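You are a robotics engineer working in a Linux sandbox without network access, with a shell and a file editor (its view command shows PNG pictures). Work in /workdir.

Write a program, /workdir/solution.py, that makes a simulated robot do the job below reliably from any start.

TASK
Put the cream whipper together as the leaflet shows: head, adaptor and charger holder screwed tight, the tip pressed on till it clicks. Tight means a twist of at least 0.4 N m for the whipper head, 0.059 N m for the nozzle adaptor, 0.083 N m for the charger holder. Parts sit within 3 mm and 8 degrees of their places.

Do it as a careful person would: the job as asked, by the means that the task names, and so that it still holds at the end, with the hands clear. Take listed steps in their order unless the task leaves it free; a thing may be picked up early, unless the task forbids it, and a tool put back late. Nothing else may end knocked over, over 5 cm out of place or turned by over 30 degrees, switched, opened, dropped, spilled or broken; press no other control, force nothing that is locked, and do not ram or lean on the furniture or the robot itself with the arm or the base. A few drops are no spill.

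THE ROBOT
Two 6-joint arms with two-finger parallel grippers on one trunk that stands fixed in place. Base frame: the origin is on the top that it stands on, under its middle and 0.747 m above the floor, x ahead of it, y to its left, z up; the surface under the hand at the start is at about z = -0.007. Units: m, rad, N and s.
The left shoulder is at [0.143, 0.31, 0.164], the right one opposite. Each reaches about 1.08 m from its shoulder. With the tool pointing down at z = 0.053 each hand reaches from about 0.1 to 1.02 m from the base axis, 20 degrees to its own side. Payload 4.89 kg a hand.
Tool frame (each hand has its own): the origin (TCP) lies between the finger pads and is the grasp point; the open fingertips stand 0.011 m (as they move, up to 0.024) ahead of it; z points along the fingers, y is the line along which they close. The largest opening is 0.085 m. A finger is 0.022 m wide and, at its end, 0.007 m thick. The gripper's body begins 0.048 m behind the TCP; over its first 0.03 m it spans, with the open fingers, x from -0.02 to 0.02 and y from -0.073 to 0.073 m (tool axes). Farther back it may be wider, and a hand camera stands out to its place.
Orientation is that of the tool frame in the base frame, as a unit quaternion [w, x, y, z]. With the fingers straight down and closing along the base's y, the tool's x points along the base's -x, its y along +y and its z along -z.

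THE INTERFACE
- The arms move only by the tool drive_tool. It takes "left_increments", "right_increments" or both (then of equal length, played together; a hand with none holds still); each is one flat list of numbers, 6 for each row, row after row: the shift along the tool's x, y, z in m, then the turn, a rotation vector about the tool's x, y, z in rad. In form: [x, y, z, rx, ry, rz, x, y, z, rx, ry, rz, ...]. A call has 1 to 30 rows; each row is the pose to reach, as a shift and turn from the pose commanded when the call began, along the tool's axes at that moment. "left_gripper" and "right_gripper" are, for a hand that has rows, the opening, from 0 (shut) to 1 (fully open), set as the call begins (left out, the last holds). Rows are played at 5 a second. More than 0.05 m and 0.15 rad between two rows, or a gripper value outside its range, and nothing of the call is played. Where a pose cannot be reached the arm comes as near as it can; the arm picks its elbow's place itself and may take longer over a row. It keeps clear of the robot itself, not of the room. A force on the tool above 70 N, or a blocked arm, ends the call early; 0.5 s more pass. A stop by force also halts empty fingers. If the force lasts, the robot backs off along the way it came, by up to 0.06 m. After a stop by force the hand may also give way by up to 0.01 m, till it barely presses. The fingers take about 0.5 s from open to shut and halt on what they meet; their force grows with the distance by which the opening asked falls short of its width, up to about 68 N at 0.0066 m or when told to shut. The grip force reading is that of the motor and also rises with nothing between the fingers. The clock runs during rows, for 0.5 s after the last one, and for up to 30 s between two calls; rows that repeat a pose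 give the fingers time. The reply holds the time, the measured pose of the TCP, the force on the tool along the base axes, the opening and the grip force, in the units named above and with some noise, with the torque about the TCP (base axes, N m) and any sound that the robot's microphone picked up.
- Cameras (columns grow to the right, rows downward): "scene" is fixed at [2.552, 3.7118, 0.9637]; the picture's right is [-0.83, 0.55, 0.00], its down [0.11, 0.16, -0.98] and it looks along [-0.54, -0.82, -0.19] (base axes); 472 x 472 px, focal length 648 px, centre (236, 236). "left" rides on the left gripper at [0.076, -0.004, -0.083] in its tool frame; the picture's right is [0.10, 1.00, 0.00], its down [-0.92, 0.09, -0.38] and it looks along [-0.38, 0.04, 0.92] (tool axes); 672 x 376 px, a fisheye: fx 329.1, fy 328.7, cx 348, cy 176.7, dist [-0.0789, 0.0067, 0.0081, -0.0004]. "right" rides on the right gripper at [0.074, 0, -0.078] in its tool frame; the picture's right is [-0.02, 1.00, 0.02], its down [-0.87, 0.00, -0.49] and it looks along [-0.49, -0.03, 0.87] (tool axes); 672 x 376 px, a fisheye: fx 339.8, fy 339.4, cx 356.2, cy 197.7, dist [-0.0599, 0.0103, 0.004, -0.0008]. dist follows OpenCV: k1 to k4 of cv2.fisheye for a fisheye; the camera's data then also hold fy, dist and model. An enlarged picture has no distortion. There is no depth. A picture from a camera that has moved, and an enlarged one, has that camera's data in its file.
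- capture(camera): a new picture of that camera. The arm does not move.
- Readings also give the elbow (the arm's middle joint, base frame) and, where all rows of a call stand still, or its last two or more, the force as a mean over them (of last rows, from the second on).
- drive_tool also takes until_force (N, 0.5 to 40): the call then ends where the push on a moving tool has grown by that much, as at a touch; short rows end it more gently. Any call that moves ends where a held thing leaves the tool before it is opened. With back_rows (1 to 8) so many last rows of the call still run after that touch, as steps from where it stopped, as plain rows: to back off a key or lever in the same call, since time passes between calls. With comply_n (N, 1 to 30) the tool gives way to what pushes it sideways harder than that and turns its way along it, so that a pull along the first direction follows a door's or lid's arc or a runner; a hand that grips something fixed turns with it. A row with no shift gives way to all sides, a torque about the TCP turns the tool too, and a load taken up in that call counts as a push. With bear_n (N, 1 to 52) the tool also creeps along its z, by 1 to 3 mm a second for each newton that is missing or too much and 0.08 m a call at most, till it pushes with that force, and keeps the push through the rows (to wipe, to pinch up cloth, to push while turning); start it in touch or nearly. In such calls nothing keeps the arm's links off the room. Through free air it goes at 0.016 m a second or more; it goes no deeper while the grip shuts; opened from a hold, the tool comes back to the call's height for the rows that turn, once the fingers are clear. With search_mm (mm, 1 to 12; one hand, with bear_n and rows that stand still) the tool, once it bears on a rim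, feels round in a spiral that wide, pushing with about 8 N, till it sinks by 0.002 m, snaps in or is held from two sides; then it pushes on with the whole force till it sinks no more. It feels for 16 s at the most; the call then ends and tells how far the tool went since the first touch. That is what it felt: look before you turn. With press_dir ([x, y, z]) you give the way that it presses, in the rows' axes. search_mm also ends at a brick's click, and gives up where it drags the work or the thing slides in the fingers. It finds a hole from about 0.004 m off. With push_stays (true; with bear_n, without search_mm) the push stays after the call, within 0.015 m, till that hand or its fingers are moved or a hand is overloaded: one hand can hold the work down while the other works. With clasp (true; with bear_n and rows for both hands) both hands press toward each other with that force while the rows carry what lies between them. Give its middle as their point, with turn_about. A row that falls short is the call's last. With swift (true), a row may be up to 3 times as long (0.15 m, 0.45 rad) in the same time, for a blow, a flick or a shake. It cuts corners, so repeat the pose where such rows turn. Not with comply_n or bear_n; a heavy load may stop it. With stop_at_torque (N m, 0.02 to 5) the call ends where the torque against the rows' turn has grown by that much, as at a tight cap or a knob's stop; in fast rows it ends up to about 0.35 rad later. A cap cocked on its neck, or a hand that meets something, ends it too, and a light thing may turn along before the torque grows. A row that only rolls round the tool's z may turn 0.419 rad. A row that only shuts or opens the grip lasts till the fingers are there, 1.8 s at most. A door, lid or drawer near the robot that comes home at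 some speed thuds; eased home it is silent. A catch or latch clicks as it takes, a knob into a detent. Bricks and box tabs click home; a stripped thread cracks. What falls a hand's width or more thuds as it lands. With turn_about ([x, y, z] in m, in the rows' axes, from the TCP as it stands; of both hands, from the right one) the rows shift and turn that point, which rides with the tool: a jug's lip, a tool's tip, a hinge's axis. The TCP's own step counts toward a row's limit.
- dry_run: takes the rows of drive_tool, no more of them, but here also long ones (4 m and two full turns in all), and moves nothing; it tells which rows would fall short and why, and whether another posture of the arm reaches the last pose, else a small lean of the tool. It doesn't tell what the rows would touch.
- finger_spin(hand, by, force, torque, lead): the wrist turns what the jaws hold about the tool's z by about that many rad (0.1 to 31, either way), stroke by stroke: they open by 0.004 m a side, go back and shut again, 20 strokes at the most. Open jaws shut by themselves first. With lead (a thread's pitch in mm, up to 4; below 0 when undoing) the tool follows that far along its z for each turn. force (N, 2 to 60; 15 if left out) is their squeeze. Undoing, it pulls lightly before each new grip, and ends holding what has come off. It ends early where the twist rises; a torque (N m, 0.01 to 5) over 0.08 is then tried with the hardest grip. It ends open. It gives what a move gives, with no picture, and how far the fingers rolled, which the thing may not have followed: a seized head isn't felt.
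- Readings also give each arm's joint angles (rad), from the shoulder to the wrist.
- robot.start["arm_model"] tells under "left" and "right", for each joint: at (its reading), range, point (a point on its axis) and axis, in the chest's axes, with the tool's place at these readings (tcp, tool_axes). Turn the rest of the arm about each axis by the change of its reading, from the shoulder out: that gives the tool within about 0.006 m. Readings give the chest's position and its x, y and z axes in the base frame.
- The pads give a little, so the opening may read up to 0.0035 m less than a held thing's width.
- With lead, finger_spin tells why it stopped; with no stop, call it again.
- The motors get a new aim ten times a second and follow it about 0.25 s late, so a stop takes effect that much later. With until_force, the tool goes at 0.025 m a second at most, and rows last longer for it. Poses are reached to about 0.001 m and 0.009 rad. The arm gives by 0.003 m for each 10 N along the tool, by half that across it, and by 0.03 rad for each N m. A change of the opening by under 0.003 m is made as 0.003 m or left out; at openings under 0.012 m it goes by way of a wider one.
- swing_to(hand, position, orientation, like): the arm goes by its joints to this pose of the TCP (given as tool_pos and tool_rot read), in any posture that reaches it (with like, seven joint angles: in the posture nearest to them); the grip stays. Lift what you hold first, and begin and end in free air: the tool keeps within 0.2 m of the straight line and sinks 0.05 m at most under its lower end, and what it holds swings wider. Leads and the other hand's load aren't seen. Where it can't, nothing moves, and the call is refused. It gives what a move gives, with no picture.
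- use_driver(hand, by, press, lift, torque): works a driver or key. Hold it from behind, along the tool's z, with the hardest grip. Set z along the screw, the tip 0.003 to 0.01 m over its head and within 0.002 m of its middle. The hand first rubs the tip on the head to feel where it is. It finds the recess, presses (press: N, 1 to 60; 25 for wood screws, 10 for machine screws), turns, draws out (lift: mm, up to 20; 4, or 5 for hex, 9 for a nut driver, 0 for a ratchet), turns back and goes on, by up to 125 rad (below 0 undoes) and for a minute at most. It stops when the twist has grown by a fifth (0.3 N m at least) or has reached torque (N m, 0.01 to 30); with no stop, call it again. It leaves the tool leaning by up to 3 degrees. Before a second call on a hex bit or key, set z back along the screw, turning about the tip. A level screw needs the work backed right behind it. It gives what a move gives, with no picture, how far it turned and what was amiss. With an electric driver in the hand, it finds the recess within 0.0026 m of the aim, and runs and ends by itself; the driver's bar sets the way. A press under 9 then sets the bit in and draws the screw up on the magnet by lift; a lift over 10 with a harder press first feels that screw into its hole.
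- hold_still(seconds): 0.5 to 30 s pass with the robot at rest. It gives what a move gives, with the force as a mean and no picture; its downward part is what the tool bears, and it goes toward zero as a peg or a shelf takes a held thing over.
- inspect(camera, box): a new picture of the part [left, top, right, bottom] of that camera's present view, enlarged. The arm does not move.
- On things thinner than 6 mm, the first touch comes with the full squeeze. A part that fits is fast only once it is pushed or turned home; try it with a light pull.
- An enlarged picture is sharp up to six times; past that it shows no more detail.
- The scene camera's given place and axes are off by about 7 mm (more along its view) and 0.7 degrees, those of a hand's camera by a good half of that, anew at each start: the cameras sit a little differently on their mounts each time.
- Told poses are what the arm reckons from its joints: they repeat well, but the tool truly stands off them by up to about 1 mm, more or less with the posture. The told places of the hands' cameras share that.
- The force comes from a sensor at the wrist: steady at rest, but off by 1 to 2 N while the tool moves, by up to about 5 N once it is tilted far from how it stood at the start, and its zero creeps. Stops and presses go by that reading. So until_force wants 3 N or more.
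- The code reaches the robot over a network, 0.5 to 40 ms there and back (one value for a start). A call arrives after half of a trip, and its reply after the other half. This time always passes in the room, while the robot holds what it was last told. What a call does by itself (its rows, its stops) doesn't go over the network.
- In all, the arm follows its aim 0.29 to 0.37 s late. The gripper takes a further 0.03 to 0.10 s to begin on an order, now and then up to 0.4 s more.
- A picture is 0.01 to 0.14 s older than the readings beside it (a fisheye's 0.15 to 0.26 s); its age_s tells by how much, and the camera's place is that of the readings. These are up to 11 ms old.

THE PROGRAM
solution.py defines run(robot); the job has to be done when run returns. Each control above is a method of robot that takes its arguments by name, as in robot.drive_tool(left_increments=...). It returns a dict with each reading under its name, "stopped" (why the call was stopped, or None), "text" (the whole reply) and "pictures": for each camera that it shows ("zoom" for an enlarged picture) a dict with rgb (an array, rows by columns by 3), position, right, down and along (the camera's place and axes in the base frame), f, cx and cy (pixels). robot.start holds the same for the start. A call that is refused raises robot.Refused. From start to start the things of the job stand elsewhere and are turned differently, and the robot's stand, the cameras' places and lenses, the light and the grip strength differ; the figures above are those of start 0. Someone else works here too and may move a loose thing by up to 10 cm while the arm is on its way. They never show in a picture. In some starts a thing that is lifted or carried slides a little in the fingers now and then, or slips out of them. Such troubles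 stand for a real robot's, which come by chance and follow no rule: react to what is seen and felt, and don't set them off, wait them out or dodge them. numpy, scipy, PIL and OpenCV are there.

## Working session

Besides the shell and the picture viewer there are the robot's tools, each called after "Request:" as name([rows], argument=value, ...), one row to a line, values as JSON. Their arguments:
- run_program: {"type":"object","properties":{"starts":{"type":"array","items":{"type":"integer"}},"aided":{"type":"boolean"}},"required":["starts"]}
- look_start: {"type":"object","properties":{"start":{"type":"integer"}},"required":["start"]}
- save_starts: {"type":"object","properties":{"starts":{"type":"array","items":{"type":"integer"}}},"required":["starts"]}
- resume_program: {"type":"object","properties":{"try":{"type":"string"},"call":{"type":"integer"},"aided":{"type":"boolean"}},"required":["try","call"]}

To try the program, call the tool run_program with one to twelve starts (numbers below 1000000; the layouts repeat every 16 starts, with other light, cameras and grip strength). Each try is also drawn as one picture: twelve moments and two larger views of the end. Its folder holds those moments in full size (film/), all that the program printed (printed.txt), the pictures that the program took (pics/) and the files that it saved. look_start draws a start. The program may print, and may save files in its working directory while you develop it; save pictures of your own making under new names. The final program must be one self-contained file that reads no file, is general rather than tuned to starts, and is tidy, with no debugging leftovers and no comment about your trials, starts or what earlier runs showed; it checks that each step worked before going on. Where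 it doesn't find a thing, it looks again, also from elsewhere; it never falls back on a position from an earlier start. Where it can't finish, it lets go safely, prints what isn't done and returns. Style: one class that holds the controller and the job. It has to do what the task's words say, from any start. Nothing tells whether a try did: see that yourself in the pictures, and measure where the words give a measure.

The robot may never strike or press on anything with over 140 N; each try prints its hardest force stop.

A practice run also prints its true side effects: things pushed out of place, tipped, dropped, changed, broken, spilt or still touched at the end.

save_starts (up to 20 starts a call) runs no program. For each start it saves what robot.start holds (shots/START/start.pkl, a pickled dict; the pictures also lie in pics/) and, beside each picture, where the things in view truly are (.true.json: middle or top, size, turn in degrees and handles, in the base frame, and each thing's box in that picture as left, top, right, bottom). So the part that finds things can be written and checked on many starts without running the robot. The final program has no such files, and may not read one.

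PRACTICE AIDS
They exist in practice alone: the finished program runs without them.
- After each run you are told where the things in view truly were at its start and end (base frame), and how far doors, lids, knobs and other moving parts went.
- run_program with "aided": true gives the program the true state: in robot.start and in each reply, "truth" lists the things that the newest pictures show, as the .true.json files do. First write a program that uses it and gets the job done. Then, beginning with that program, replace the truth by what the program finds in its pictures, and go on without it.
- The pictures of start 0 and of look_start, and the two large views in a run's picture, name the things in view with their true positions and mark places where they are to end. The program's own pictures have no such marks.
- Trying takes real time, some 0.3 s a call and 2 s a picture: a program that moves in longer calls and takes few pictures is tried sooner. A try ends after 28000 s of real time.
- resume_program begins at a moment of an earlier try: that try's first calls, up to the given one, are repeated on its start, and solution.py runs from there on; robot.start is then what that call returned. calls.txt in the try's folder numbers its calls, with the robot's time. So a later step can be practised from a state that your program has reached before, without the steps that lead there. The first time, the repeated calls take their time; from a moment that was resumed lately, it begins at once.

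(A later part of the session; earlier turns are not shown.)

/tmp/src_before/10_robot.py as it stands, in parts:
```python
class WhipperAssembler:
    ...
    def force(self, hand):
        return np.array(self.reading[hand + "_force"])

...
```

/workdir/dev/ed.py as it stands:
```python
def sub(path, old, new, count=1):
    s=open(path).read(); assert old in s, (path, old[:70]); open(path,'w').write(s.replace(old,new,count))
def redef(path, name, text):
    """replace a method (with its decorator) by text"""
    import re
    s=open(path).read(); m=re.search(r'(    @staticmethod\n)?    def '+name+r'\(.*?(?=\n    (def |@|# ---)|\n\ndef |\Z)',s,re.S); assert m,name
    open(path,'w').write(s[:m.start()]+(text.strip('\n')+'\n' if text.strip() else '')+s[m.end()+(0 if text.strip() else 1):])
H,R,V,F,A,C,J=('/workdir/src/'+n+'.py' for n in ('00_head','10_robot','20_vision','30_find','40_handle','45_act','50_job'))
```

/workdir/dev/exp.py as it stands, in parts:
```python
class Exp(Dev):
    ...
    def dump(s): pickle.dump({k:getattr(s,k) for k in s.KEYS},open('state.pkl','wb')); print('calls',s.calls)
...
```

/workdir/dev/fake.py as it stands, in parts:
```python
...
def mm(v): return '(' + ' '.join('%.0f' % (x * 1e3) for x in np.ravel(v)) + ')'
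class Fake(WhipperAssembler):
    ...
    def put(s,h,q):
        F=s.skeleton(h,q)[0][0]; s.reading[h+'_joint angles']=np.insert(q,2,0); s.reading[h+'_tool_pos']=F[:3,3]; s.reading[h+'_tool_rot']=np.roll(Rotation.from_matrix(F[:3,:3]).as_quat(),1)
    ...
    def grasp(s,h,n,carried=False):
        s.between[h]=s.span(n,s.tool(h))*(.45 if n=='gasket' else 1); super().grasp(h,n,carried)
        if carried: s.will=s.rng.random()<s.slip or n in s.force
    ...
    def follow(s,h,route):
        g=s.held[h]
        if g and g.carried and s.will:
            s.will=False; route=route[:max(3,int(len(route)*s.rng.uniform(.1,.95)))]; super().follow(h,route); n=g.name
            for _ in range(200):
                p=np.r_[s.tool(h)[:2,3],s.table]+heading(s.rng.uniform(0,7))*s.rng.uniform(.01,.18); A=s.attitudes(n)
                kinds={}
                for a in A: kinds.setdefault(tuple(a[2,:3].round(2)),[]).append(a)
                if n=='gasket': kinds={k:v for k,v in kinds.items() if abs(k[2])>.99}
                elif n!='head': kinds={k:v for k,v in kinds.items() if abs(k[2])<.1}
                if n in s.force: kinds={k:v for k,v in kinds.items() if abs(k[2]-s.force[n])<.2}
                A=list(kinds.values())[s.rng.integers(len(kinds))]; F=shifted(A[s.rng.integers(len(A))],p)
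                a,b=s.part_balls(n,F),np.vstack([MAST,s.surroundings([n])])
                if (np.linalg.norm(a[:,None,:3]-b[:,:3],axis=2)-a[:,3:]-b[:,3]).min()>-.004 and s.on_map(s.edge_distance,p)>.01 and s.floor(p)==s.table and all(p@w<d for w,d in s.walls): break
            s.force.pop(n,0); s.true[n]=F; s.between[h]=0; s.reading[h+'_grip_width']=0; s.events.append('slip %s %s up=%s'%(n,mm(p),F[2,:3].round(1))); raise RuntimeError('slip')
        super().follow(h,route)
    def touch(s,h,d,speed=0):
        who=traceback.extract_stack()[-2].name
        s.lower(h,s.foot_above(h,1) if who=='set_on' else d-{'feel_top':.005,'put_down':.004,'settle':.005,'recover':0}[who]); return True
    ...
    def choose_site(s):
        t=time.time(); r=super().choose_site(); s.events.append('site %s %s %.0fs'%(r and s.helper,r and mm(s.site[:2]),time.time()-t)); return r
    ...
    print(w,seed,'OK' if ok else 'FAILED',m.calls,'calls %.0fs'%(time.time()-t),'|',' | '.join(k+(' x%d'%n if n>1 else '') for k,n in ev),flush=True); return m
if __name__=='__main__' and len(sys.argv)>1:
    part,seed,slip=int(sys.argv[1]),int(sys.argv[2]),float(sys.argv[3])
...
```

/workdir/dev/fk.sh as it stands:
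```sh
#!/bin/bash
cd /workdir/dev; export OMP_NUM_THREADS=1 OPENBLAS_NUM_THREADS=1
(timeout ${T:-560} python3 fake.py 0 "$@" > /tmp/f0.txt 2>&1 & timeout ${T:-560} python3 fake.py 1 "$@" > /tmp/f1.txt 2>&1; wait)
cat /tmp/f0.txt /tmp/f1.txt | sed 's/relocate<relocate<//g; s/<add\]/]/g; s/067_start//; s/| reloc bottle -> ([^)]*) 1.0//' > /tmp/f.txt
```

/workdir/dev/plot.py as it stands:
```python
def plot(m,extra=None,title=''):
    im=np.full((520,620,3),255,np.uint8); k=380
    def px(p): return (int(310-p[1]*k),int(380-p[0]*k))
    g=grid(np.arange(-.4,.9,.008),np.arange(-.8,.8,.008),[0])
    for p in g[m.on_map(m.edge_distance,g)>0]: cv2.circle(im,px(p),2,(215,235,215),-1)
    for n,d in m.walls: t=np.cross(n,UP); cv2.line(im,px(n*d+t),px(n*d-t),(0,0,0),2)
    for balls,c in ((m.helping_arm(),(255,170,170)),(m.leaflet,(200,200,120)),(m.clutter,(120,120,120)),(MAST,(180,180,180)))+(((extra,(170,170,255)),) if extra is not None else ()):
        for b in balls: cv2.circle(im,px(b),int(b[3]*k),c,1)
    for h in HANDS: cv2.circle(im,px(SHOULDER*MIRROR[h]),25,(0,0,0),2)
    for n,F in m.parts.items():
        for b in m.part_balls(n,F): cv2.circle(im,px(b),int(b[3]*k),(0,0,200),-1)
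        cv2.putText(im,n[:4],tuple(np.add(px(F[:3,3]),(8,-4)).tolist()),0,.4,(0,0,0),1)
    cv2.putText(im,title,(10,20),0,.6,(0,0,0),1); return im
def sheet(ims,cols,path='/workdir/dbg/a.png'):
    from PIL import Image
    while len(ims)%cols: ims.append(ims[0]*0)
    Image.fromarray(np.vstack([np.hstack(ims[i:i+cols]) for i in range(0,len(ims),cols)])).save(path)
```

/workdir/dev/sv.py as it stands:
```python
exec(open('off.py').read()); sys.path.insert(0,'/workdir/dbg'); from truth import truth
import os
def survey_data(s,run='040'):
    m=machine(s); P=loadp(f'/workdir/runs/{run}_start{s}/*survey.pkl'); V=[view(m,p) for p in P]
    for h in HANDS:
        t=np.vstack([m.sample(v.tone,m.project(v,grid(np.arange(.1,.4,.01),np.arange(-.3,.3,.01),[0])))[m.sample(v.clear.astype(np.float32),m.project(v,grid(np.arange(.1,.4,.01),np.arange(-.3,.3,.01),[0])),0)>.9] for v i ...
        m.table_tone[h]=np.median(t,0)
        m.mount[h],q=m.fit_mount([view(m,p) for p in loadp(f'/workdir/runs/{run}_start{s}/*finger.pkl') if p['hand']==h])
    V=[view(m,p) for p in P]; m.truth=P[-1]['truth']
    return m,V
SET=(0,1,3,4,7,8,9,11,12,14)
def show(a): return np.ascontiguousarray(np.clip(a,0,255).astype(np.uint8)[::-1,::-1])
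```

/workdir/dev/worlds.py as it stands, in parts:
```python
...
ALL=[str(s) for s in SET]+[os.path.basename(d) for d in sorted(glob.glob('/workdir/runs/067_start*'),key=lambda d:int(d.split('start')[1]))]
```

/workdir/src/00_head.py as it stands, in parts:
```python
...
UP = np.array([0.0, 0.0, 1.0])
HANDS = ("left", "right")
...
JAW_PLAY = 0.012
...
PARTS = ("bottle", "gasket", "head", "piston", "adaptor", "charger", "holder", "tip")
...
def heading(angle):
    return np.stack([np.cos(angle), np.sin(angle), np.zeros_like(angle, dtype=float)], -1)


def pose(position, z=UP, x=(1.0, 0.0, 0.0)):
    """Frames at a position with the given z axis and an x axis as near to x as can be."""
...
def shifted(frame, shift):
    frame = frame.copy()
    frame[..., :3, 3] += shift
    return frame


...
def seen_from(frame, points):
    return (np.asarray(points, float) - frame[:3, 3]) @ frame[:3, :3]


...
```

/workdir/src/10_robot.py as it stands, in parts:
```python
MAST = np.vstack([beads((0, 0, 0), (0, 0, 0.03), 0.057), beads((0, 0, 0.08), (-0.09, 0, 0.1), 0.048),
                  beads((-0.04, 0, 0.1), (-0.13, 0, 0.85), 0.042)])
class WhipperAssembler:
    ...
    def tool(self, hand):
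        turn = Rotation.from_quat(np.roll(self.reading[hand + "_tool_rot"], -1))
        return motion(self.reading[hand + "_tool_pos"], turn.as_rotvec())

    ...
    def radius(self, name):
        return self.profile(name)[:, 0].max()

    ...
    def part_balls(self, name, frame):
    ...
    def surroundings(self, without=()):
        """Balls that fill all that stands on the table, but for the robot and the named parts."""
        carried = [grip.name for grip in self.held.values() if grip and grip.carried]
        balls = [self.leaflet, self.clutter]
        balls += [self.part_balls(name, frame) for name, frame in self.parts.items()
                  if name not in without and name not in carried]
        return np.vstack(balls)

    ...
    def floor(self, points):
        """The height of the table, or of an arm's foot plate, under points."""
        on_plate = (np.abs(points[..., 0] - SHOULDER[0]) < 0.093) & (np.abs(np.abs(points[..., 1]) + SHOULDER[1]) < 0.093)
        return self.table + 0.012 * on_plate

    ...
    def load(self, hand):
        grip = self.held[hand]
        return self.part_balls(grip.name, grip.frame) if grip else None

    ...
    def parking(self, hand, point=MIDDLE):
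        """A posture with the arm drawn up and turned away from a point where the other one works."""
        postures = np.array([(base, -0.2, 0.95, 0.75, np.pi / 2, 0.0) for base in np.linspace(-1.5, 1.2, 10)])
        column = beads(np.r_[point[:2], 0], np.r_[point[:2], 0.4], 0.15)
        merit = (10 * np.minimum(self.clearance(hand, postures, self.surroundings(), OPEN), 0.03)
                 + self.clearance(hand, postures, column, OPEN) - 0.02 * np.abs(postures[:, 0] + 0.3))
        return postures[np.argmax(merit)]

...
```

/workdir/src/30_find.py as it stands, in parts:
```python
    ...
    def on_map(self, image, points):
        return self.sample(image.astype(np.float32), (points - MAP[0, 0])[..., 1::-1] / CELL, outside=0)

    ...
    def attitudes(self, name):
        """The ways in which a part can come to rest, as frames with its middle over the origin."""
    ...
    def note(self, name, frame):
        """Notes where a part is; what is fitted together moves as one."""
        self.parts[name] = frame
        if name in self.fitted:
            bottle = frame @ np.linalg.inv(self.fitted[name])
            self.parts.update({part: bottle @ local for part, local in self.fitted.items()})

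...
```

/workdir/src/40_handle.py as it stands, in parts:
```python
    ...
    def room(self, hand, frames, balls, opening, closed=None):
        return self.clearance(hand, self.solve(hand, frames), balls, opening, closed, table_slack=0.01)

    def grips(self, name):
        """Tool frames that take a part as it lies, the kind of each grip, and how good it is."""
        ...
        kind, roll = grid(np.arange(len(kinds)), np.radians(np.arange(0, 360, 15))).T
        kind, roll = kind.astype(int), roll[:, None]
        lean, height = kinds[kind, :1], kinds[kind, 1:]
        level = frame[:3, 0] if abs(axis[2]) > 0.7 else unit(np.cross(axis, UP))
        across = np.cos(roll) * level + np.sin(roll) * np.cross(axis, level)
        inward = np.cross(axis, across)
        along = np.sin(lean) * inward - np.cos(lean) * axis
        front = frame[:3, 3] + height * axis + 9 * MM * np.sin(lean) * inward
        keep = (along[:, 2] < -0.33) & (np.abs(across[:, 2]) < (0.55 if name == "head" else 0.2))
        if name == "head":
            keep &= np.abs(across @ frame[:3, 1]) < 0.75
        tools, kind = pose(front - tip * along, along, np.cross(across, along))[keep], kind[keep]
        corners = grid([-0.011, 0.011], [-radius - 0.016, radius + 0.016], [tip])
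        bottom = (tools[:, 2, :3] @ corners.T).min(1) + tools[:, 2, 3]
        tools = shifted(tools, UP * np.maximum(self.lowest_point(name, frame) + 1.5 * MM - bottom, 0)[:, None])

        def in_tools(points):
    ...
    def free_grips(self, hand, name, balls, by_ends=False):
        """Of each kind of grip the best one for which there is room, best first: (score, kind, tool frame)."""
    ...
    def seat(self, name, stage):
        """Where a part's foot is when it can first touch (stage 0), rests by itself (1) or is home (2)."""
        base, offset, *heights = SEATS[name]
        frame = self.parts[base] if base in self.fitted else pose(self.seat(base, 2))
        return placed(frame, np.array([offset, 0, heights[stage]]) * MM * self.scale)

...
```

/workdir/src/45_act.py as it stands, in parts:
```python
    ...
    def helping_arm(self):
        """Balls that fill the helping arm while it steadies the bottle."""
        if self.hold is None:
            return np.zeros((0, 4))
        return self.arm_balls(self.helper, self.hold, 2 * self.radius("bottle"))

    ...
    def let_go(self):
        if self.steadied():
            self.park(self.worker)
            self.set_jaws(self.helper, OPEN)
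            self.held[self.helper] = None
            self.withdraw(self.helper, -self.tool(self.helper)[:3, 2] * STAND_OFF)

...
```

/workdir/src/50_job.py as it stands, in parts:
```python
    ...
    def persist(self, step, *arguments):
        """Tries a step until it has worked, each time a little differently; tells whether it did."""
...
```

```bash
cd /workdir/dev; ./fk.sh 100 0.3; sed 's/| site [a-z]* ([^)]*) [0-9]*s//' /tmp/f.txt | cut -c1-900
```

```text
0 100 FAILED 353 calls 35s   | slip head (627 352 -7) up=[1. 0. 0.] | reloc head | !! no hand can take the head [bring] | reloc head | !! no hand can take the head [bring] | site right (205 -35) 1s | reloc head | !! no hand can take the head [bring] | reloc head | !! no hand can take the head [bring] | reloc head | !! no hand can take the head [bring] | reloc head | !! no hand can take the head [bring] | site right (205 -35) 1s | reloc head | !! no hand can take the head [bring] | reloc head | !! no hand can take the head [bring] | reloc head | !! no hand can take the head [bring] | reloc head | !! no hand can take the head [bring] | site right (205 -35) 1s | reloc head | !! no hand can take the head [bring] | reloc head | !! no hand can take the head [bring] | reloc head | !! no hand can take the head [bring] | reloc head | !! no hand can take the head [bring] | site right (205 -35) 1s 
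3 102 FAILED 418 calls 54s  | reloc bottle | slip bottle (365 -44 -1) up=[1. 0. 0.] | site left (345 140) 7s  | slip gasket (239 -26 -1) up=[ 0.  0. -1.] | reloc gasket -> (240 0) -1.0 | reloc gasket -> (275 -0) 1.0 | reloc head | slip head (65 -58 -1) up=[0.5 0.9 0. ] | reloc head | slip head (142 -61 -1) up=[-1.  0.  0.] | reloc head | !! no hand can take the head [bring] | site left (345 140) 2s | reloc head | !! no hand can take the head [bring] | reloc head | !! no hand can take the head [bring] | reloc head | !! no hand can take the head [bring] | reloc head | !! no hand can take the head [bring] | site left (345 140) 2s | reloc head | !! no hand can take the head [bring] | reloc head | !! no hand can take the head [bring] | reloc head | !! no hand can take the head [bring] | reloc head | !! no hand can take the head [bring] | site left (345 140) 2s | reloc head | !! no hand can ta
7 104 FAILED 489 calls 44s   | slip head (317 -81 -1) up=[-0.5  0.9 -0. ] | reloc head -> (240 -140) 1.0 | slip head (202 -69 -1) up=[-0.5  0.9 -0. ] | reloc head -> (415 -140) 1.0 | slip piston (497 8 -1) up=[1. 0. 0.] | reloc piston | !! no hand can take the piston [bring] | reloc piston | !! no hand can take the piston [bring] | site left (240 35) 1s | reloc piston | !! no hand can take the piston [bring] | reloc piston | !! no hand can take the piston [bring] | reloc piston | !! no hand can take the piston [bring] | reloc piston | !! no hand can take the piston [bring] | site left (240 35) 1s | reloc piston | !! no hand can take the piston [bring] | reloc piston | !! no hand can take the piston [bring] | reloc piston | !! no hand can take the piston [bring] | reloc piston | !! no hand can take the piston [bring] | site left (240 35) 1s | reloc piston | !! no hand can take the piston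 
9 106 FAILED 1728 calls 147s   | slip gasket (-45 -93 -3) up=[0. 0. 1.] | reloc gasket -> (135 -105) 1.0 | slip gasket (244 -60 -3) up=[0. 0. 1.] | slip gasket (234 87 -3) up=[ 0.  0. -1.] | site left (205 35) 5s | reloc gasket | !! the right arm found no free way [go<put_down<bring] | reloc gasket -> (380 -210) 1.0 | slip piston (297 -136 -3) up=[1. 0. 0.] | reloc piston -> (317 -253) 0.0 | reloc piston -> (385 -289) 0.0 | reloc piston | slip piston (415 -253 -3) up=[1. 0. 0.] | reloc piston -> (407 -273) -0.0 x4 | !! no grip takes the piston to its seat [bring] | site left (205 35) 2s | reloc piston | slip piston (386 -186 -3) up=[1. 0. 0.] | reloc piston -> (452 -269) 0.0 | reloc piston | slip piston (476 -200 -3) up=[1. 0. 0.] | reloc piston -> (407 -203) -0.0 | reloc piston | slip piston (295 -242 -3) up=[1. 0. 0.] | reloc piston -> (337 -287) -0.0 | reloc piston -> (335 -249) 0.0 |
12 108 OK 854 calls 44s   | reloc gasket -> (485 -210) 1.0 | slip gasket (416 -137 -8) up=[0. 0. 1.] | reloc charger -> (533 -274) 0.0 | slip holder (182 -45 -8) up=[1. 0. 0.] | reloc holder | slip holder (440 -154 -8) up=[1. 0. 0.] | slip holder (183 -276 -8) up=[1. 0. 0.] | site left (135 -105) 1s | slip holder (171 -53 -8) up=[1. 0. 0.] | reloc holder | slip holder (142 18 -8) up=[1. 0. 0.] | reloc holder -> (625 -280) 1.0 | slip holder (509 -191 -8) up=[1. 0. 0.] | reloc tip -> (275 -140) 1.0
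96 110 OK 496 calls 19s   | slip adaptor (309 48 -7) up=[1. 0. 0.] | slip holder (358 152 -7) up=[1. 0. 0.] | reloc tip -> (380 245) 1.0
99 112 FAILED 240 calls 125s  | reloc bottle | slip bottle (344 157 -1) up=[1. 0. 0.] | site left (345 140) 5s | reloc bottle | slip bottle (440 182 -1) up=[1. 0. 0.] | site False False 6s | reloc bottle | !! no hand can take the bottle [arrange] | site False False 6s x2 | reloc bottle | !! no hand can take the bottle [arrange] | site False False 6s | reloc bottle | !! no hand can take the bottle [arrange] | site False False 6s | reloc bottle | !! no hand can take the bottle [arrange] | site False False 6s | reloc bottle | !! no hand can take the bottle [arrange] | site False False 6s x2 | reloc bottle | !! no hand can take the bottle [arrange] | site False False 6s | reloc bottle | !! no hand can take the bottle [arrange] | site False False 6s | reloc bottle | !! no hand can take the bottle [arrange] | site False False 6s | reloc bottle | !! no hand can take the bottle [arrange] | site 
101 114 OK 723 calls 39s   | reloc gasket | slip gasket (369 -427 -4) up=[0. 0. 1.] | slip adaptor (230 -31 -4) up=[1. 0. 0.] | reloc adaptor | slip adaptor (76 -90 -4) up=[1. 0. 0.] | reloc adaptor | slip adaptor (105 -91 -4) up=[1. 0. 0.] | site left (275 -0) 2s | slip charger (301 -103 -4) up=[1. 0. 0.] | slip charger (128 -79 -4) up=[1. 0. 0.] | reloc tip -> (434 -217) -0.0 | slip tip (238 -247 -4) up=[1. 0. 0.]
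103 116 OK 609 calls 26s  | reloc bottle | slip bottle (214 -35 -1) up=[1. 0. 0.] | site left (205 35) 3s  | slip adaptor (264 24 -1) up=[1. 0. 0.] | reloc adaptor -> (415 -120) 0.0 | slip holder (167 -65 -1) up=[1. 0. 0.] | reloc holder -> (313 -140) -0.0 | slip holder (152 -27 -1) up=[1. 0. 0.]
105 118 OK 497 calls 18s   | slip head (217 -163 -2) up=[0.9 0.5 0. ] | reloc head -> (415 -245) 1.0 | slip adaptor (240 -166 -2) up=[1. 0. 0.]
1 101 FAILED 465 calls 48s   | slip adaptor (522 -85 -3) up=[1. 0. 0.] | reloc adaptor | !! no hand can take the adaptor [bring] | reloc adaptor | !! no hand can take the adaptor [bring] | site right (450 -105) 2s | reloc adaptor | !! no hand can take the adaptor [bring] | reloc adaptor | !! no hand can take the adaptor [bring] | reloc adaptor | !! no hand can take the adaptor [bring] | reloc adaptor | !! no hand can take the adaptor [bring] | site right (450 -105) 1s | reloc adaptor | !! no hand can take the adaptor [bring] | reloc adaptor | !! no hand can take the adaptor [bring] | reloc adaptor | !! no hand can take the adaptor [bring] | reloc adaptor | !! no hand can take the adaptor [bring] | site right (450 -105) 1s | reloc adaptor | !! no hand can take the adaptor [bring] | reloc adaptor | !! no hand can take the adaptor [bring] | reloc adaptor | !! no hand can take the adaptor [b
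4 103 OK 693 calls 46s   | slip gasket (85 21 -2) up=[0. 0. 1.] | reloc gasket -> (450 35) 1.0 | slip tip (454 119 -2) up=[1. 0. 0.] | slip tip (524 103 -2) up=[1. 0. 0.] | slip tip (523 113 -2) up=[1. 0. 0.] | site left (205 35) 0s | slip tip (242 52 -2) up=[1. 0. 0.] | reloc tip -> (441 52) -0.0
8 105 OK 571 calls 45s   | slip head (233 -118 -4) up=[-0.  -0.4 -0.9] | reloc head -> (183 65) 0.0 | reloc head -> (170 35) 1.0 | slip head (147 89 -4) up=[-0.9  0.5  0. ] | reloc head -> (170 0) 1.0 | reloc tip -> (400 217) 0.0
11 107 OK 632 calls 37s   | reloc gasket -> (135 -140) 1.0 | UNREACH follow<follow<travel<go | !! the left arm did not get through [follow<follow<travel<go<steady<bring] | slip adaptor (488 -180 -1) up=[1. 0. 0.] | slip adaptor (192 -10 -1) up=[1. 0. 0.] | reloc adaptor -> (326 -252) 0.0 | slip holder (310 -71 -1) up=[1. 0. 0.] | slip holder (257 -22 -1) up=[1. 0. 0.]
14 109 FAILED 1452 calls 133s   | reloc head -> (205 -35) 1.0 | reloc head -> (205 -70) 1.0 | slip piston (236 -277 -8) up=[1. 0. 0.] | reloc piston -> (263 -245) -0.0 | reloc piston -> (264 -206) -0.0 x2 | reloc piston | slip piston (332 -143 -8) up=[1. 0. 0.] | reloc piston -> (284 -218) -0.0 | reloc piston | slip piston (319 -177 -8) up=[1. 0. 0.] | site left (275 70) 2s | reloc piston -> (199 -60) 0.0 x3 | reloc piston | slip piston (155 -53 -8) up=[1. 0. 0.] | reloc piston -> (229 -171) 0.0 | reloc piston | slip piston (276 -166 -8) up=[1. 0. 0.] | reloc piston | slip piston (240 -226 -8) up=[1. 0. 0.] | reloc piston -> (229 -171) 0.0 | reloc piston -> (264 -171) 0.0 | reloc piston -> (229 -171) 0.0 | reloc piston -> (229 -136) 0.0 | !! no grip takes the piston to its seat [bring] | site left (275 70) 2s | reloc piston | slip piston (342 -258 -8) up=[1. 0. 0.] | reloc piston | slip 
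98 111 FAILED 1022 calls 91s  | reloc bottle | slip bottle (97 -133 -6) up=[1. 0. 0.] | UNREACH follow<follow<travel<park | site right (380 -210) 8s | reloc bottle | slip bottle (399 -189 -6) up=[1. 0. 0.] | site right (450 -175) 6s | reloc bottle | slip bottle (476 -238 -6) up=[1. 0. 0.] | site right (431 -279) 6s x2  | slip charger (287 -320 -6) up=[1. 0. 0.] | reloc charger -> (438 55) 0.0 | slip tip (246 -16 -6) up=[1. 0. 0.] | slip tip (456 -228 -6) up=[1. 0. 0.] | slip tip (389 -173 -6) up=[1. 0. 0.] | site right (431 -279) 0s | slip tip (323 -175 -6) up=[1. 0. 0.] | slip tip (388 -302 -6) up=[1. 0. 0.] | reloc tip | !! no hand can take the tip [bring] | reloc tip | !! no hand can take the tip [bring] | site right (431 -279) 0s | reloc tip | !! no hand can take the tip [bring] | reloc tip | !! no hand can take the tip [bring] | reloc tip | !! no hand can take the tip [bring] | relo
100 113 OK 763 calls 55s  | slip gasket (254 10 -2) up=[ 0.  0. -1.] | reloc gasket -> (275 0) -1.0 | reloc gasket -> (310 0) -1.0 | reloc gasket | slip gasket (333 -90 -2) up=[0. 0. 1.] | slip head (268 268 -2) up=[-0.  -0.4 -0.9] | reloc head -> (135 35) 1.0 | slip head (463 -7 -2) up=[-0.  -0.4 -0.9] | reloc head -> (170 140) 1.0 | reloc adaptor -> (237 19) -0.0 | slip charger (454 -10 -2) up=[1. 0. 0.] | reloc charger -> (217 -20) -0.0
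102 115 OK 491 calls 21s   | slip adaptor (325 -281 -5) up=[1. 0. 0.] | slip charger (315 -364 -5) up=[1. 0. 0.] | reloc tip -> (364 -92) -0.0
```

```bash
cd /workdir/dev && cat > /tmp/e.py <<'E'
exec(open('ed.py').read())
s=open('fake.py').read()
a=s.index("            for _ in range(200):"); b=s.index("        super().follow(h,route)\n    def touch")
s=s[:a]+"""            s.drop(n,s.tool(h)[:3,3]); s.between[h]=0; s.reading[h+'_grip_width']=0; raise RuntimeError('slip')
"""+s[b:]
s=s.replace("    def touch(s,h,d","""    def drop(s,n,at):
        kinds={}
        for a in s.attitudes(n): kinds.setdefault(tuple(a[2,:3].round(2)),[]).append(a)
        if n=='gasket': kinds={k:v for k,v in kinds.items() if abs(k[2])>.99}
        elif n!='head': kinds={k:v for k,v in kinds.items() if abs(k[2])<.1}
        if n in s.force: kinds={k:v for k,v in kinds.items() if abs(k[2]-s.force[n])<.2}
        L=s.leaflet[:,:3].reshape(22,17,3); LF=pose(L[0,0],UP,L[0,-1]-L[0,0]); ext=seen_from(LF,L[-1,-1]); b=np.vstack([MAST,s.surroundings([n])])
        for _ in range(200):
            p=np.r_[at[:2],s.table]+heading(s.rng.uniform(0,7))*s.rng.uniform(.01,.18)
            A=list(kinds.values())[s.rng.integers(len(kinds))]; A=A[s.rng.integers(len(A))]
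            def gap(p): a=s.part_balls(n,shifted(A,p)); return (np.linalg.norm(a[:,None,:3]-b[:,:3],axis=2)-a[:,3:]-b[:,3]).min()
            x,y,_=seen_from(LF,p)
            if x>-.01 and -.05<y/ext[1]<1.05:
                p=p-LF[:3,0]*x
                while gap(p)<-.004: p=p-LF[:3,0]*.002
                p=p-LF[:3,0]*s.rng.uniform(0,.06)
            if gap(p)>-.004 and s.on_map(s.edge_distance,p)>.01 and (s.floor(s.part_balls(n,shifted(A,p))[:,:3])==s.table).all() and all(p@w<d for w,d in s.walls): break
        F=shifted(A,p); s.force.pop(n,0); s.true[n]=F; s.events.append('slip %s %s up=%s gap %.0f'%(n,mm(p[:2]),F[2,:3].round(1),gap(p)*1e3))
    def touch(s,h,d""")
s=s.replace("if __name__=='__main__'","""def brief(m): return ' | '.join(k+(' x%d'%n if n>1 else '') for k,n in [(k,len(list(g))) for k,g in itertools.groupby([e for e in m.events if not re.fullmatch('reloc \\\\w+|site .*',e)])]).replace('relocate<relocate<','').replace('<add]',']')
def setup(w,n,seed,force=None):
    m=Fake(w,seed,0,force); f=f'/tmp/S{w}.pkl'
    if not os.path.exists(f): m.choose_site(); pickle.dump({k:getattr(m,k) for k in ('helper','worker','site','hold')},open(f,'wb'))
    m.__dict__.update(pickle.load(open(f,'rb'))); at=m.parts[n][:3,3]+(m.site-m.parts[n][:3,3])*m.rng.uniform()
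    if n!='bottle':
        m.note('bottle',pose(m.site))
        for k in PARTS[1:PARTS.index(n)]:
            m.note(k,pose(m.seat(k,2),UP,heading(m.rng.uniform(0,7)))); m.fitted[k]=np.linalg.inv(m.parts['bottle'])@m.parts[k]
        m.put(m.worker,m.parking(m.worker)); m.put(m.helper,m.hold); m.grasp(m.helper,'bottle'); m.true=dict(m.parts)
    m.drop(n,at); m.parts[n]=m.true[n].copy(); return m
def case(w,n,seed,force=None):
    m=setup(w,n,seed,force); t=time.time(); ok=m.persist(m.add,n) if n!='bottle' else m.persist(m.arrange)
    print('OK' if ok else 'FAILED',w.replace('067_start',''),seed,'%.0fs'%(time.time()-t),brief(m),flush=True); return m
if __name__=='__main__' and len(sys.argv)>3 and sys.argv[3]=='cases':
    ATTEMPTS=5; names=sys.argv[4].split(',') if len(sys.argv)>4 else PARTS
    for i in range(int(sys.argv[2])+int(sys.argv[1]),10**6,2):
        r=np.random.default_rng(i); case(ALL[r.integers(len(ALL))],names[r.integers(len(names))],i)
elif __name__=='__main__'""")
open('fake.py','w').write(s)
sub(A,'(0.55 if name == "head" else 0.2)','(0.72 if name == "head" else 0.3)')
E
python3 /tmp/e.py; T=400 ./fk.sh 0 cases; grep -c ^OK /tmp/f.txt; grep -v ^OK /tmp/f.txt | cut -c1-260; grep "^OK.*!!" /tmp/f.txt | cut -c1-300
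```

```text
42
FAILED 105 0 12s slip charger (416 -117) up=[1. 0. 0.] gap -3 | !! no hand can take the charger [bring] x5
FAILED 105 2 13s slip head (236 -152) up=[ 0.9 -0.5 -0. ] gap 3 | !! no hand can take the head [bring] x5
FAILED 14 6 12s slip adaptor (317 14) up=[1. 0. 0.] gap 8 | !! no hand can take the adaptor [bring] x5
FAILED 107 18 83s slip piston (388 -114) up=[1. 0. 0.] gap 57 | reloc piston -> (406 -168) 0.0 x4 | !! no grip takes the piston to its seat [bring] | reloc piston -> (406 -168) 0.0 x3 | reloc piston -> (406 -203) -0.0 | !! no grip takes the piston to its seat 
FAILED 105 26 75s slip piston (285 -231) up=[1. 0. 0.] gap 63 | reloc piston -> (382 -234) 0.0 x2 | reloc piston -> (382 -234) -0.0 x2 | !! no grip takes the piston to its seat [bring] | reloc piston -> (382 -234) -0.0 x4 | !! no grip takes the piston to its s
FAILED 101 5 13s slip holder (334 -13) up=[1. 0. 0.] gap 9 | !! no hand can take the holder [bring] x5
FAILED 99 19 68s slip piston (484 -189) up=[1. 0. 0.] gap 41 | reloc piston -> (285 4) -0.0 x2 | reloc piston -> (250 4) -0.0 x2 | !! no grip takes the piston to its seat [bring] | reloc piston -> (250 4) -0.0 x2 | reloc piston -> (213 7) 0.0 x2 | !! no grip t
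FAILED 107 33 78s slip piston (219 -84) up=[1. 0. 0.] gap 55 | reloc piston -> (424 -182) -0.0 x4 | !! no grip takes the piston to its seat [bring] | reloc piston -> (424 -182) -0.0 x3 | reloc piston -> (421 -325) -0.0 | !! no grip takes the piston to its seat
OK 3 30 9s slip gasket (228 81) up=[ 0.  0. -1.] gap 79 | !! the left arm found no free way [go<put_down<bring] | reloc gasket -> (170 -0) 1.0
OK 107 32 6s slip gasket (106 -213) up=[0. 0. 1.] gap 120 | !! the right arm found no free way [go<put_down<bring] | reloc gasket -> (345 -420) 1.0
OK 12 36 7s slip gasket (-73 -180) up=[ 0.  0. -1.] gap 115 | reloc gasket -> (450 -175) -1.0 | !! the right arm found no free way [go<put_down<bring] | reloc gasket -> (485 -245) 1.0
OK 3 11 6s slip gasket (135 30) up=[ 0.  0. -1.] gap 59 | !! the right arm found no free way [go<put_down<bring] | reloc gasket -> (485 -245) 1.0
OK 98 25 8s slip gasket (291 38) up=[ 0.  0. -1.] gap 20 | reloc gasket -> (205 35) -1.0 | !! the left arm found no free way [go<put_down<bring] | reloc gasket -> (415 315) 1.0
OK 3 47 5s slip charger (316 49) up=[1. 0. 0.] gap 17 | !! the charger can't be set on in this grip [set_on<bring] x2 | reloc charger -> (314 -175) 0.0
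```

```bash
cd /workdir/dev && export OMP_NUM_THREADS=1 OPENBLAS_NUM_THREADS=1; cat > /tmp/a.py <<'E'
exec(open('fake.py').read().split("if __name__")[0])
ims=[]
for w,n,seed in (('067_start107','piston',18),('067_start99','piston',19)):
    m=setup(w,n,seed); h=m.worker; arm=m.helping_arm(); ims.append(plot(m,title=w+n))
    for score,kind,pick in m.free_grips(h,n,np.vstack([m.surroundings([n]),arm])):
        grip=np.linalg.inv(pick)@m.parts[n]; places=pose(m.seat(n,1),UP,heading(np.radians(np.arange(0,360,10))))@np.linalg.inv(grip); W=2*m.radius(n)
        r=[m.room(h,places,b,W+JAW_PLAY,W) for b in (m.part_balls('head',m.parts['head']),np.vstack([m.surroundings([n,'head','bottle','gasket']),arm]))]
        print(kind//5*15,kind%5,'%.2f'%score,'head %.1f'%(r[0].max()*1e3),(r[0]>.001).sum(),'rest',(r[1]>.001).sum(),'both',((r[0]>.001)&(r[1]>.001)).sum(),end=' | ')
    print('\n')
for w,n,seed in (('067_start105','charger',0),('067_start105','head',2),('14','adaptor',6),('067_start101','holder',5)):
    m=setup(w,n,seed); ims.append(plot(m,title=w+n)); m.let_go()
    print(w,n,[(h,e,len(m.free_grips(h,n,m.surroundings([n]),e))) for h in HANDS for e in (False,True)],len(m.grips(n)[0]))
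sheet(ims,3)
E
python3 - < /tmp/a.py | cut -c1-2500
```

```text
90 0 1.90 head -4.5 0 rest 4 both 0 | 90 1 1.90 head -4.1 0 rest 4 both 0 | 90 2 1.90 head -3.2 0 rest 4 both 0 | 90 3 1.90 head -1.9 0 rest 4 both 0 | 105 3 1.88 head -2.6 0 rest 4 both 0 | 105 4 1.88 head -1.2 0 rest 4 both 0 | 90 4 1.86 head -0.3 0 rest 4 both 0 | 75 0 1.77 head -4.4 0 rest 10 both 0 | 105 2 1.72 head -3.7 0 rest 4 both 0 | 270 3 1.65 head -72.9 0 rest 0 both 0 | 270 2 1.65 head -73.8 0 rest 0 both 0 | 270 1 1.65 head -74.5 0 rest 0 both 0 | 270 0 1.65 head -75.1 0 rest 0 both 0 | 255 4 1.63 head -1.2 0 rest 4 both 0 | 255 3 1.63 head -2.6 0 rest 4 both 0 | 270 4 1.61 head -72.0 0 rest 0 both 0 | 75 1 1.60 head -3.9 0 rest 10 both 0 | 105 1 1.55 head -4.4 0 rest 4 both 0 | 285 0 1.55 head -4.4 0 rest 8 both 0 | 120 4 1.51 head -32.6 0 rest 0 both 0 | 255 2 1.47 head -3.7 0 rest 4 both 0 | 75 2 1.44 head -2.9 0 rest 10 both 0 | 105 0 1.39 head -4.5 0 rest 4 both 0 | 285 1 1.38 head -3.9 0 rest 8 both 0 | 120 3 1.34 head -34.6 0 rest 0 both 0 | 255 1 1.30 head -4.4 0 rest 4 both 0 | 240 4 1.27 head -32.6 0 rest 0 both 0 | 285 2 1.21 head -2.9 0 rest 8 both 0 | 255 0 1.13 head -4.5 0 rest 4 both 0 | 240 3 1.11 head -34.6 0 rest 0 both 0 | 

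90 0 1.91 head -4.3 0 rest 0 both 0 | 90 1 1.91 head -4.1 0 rest 0 both 0 | 90 2 1.91 head -3.3 0 rest 0 both 0 | 90 3 1.91 head -2.2 0 rest 0 both 0 | 90 4 1.91 head -0.8 0 rest 0 both 0 | 105 4 1.90 head -1.5 0 rest 0 both 0 | 105 3 1.83 head -2.8 0 rest 0 both 0 | 270 4 1.64 head -18.9 0 rest 0 both 0 | 270 3 1.64 head -20.8 0 rest 0 both 0 | 270 2 1.64 head -22.7 0 rest 0 both 0 | 270 1 1.64 head -24.6 0 rest 0 both 0 | 270 0 1.64 head -26.5 0 rest 0 both 0 | 105 2 1.63 head -3.7 0 rest 0 both 0 | 255 4 1.62 head -1.5 0 rest 0 both 0 | 255 3 1.56 head -2.8 0 rest 0 both 0 | 285 0 1.47 head -4.1 0 rest 7 both 0 | 105 1 1.46 head -4.2 0 rest 0 both 0 | 120 4 1.45 head -41.5 0 rest 0 both 0 | 255 2 1.36 head -3.7 0 rest 0 both 0 | 135 4 1.32 head -101.4 0 rest 0 both 0 | 150 4 1.29 head -147.3 0 rest 0 both 0 | 120 3 1.29 head -43.4 0 rest 0 both 0 | 285 1 1.27 head -3.8 0 rest 7 both 0 | 240 4 1.20 head -41.5 0 rest 0 both 0 | 255 1 1.19 head -4.2 0 rest 0 both 0 | 150 3 1.13 head -149.2 0 rest 0 both 0 | 285 2 1.10 head -3.0 0 rest 7 both 0 | 240 3 1.03 head -43.4 0 rest 0 both 0 | 225 4 0.64 head -101.4 0 rest 0 both 0 | 

067_start105 charger [('left', False, 0), ('left', True, 0), ('right', False, 0), ('right', True, 0)] 100
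067_start105 head [('left', False, 0), ('left', True, 17), ('right', False, 0), ('right', True, 15)] 204
14 adaptor [('left', False, 0), ('left', True, 0), ('right', False, 0), ('right', True, 0)] 194
067_start101 holder [('left', False, 0), ('left', True, 0), ('right', False, 0), ('right', True, 0)] 238
```

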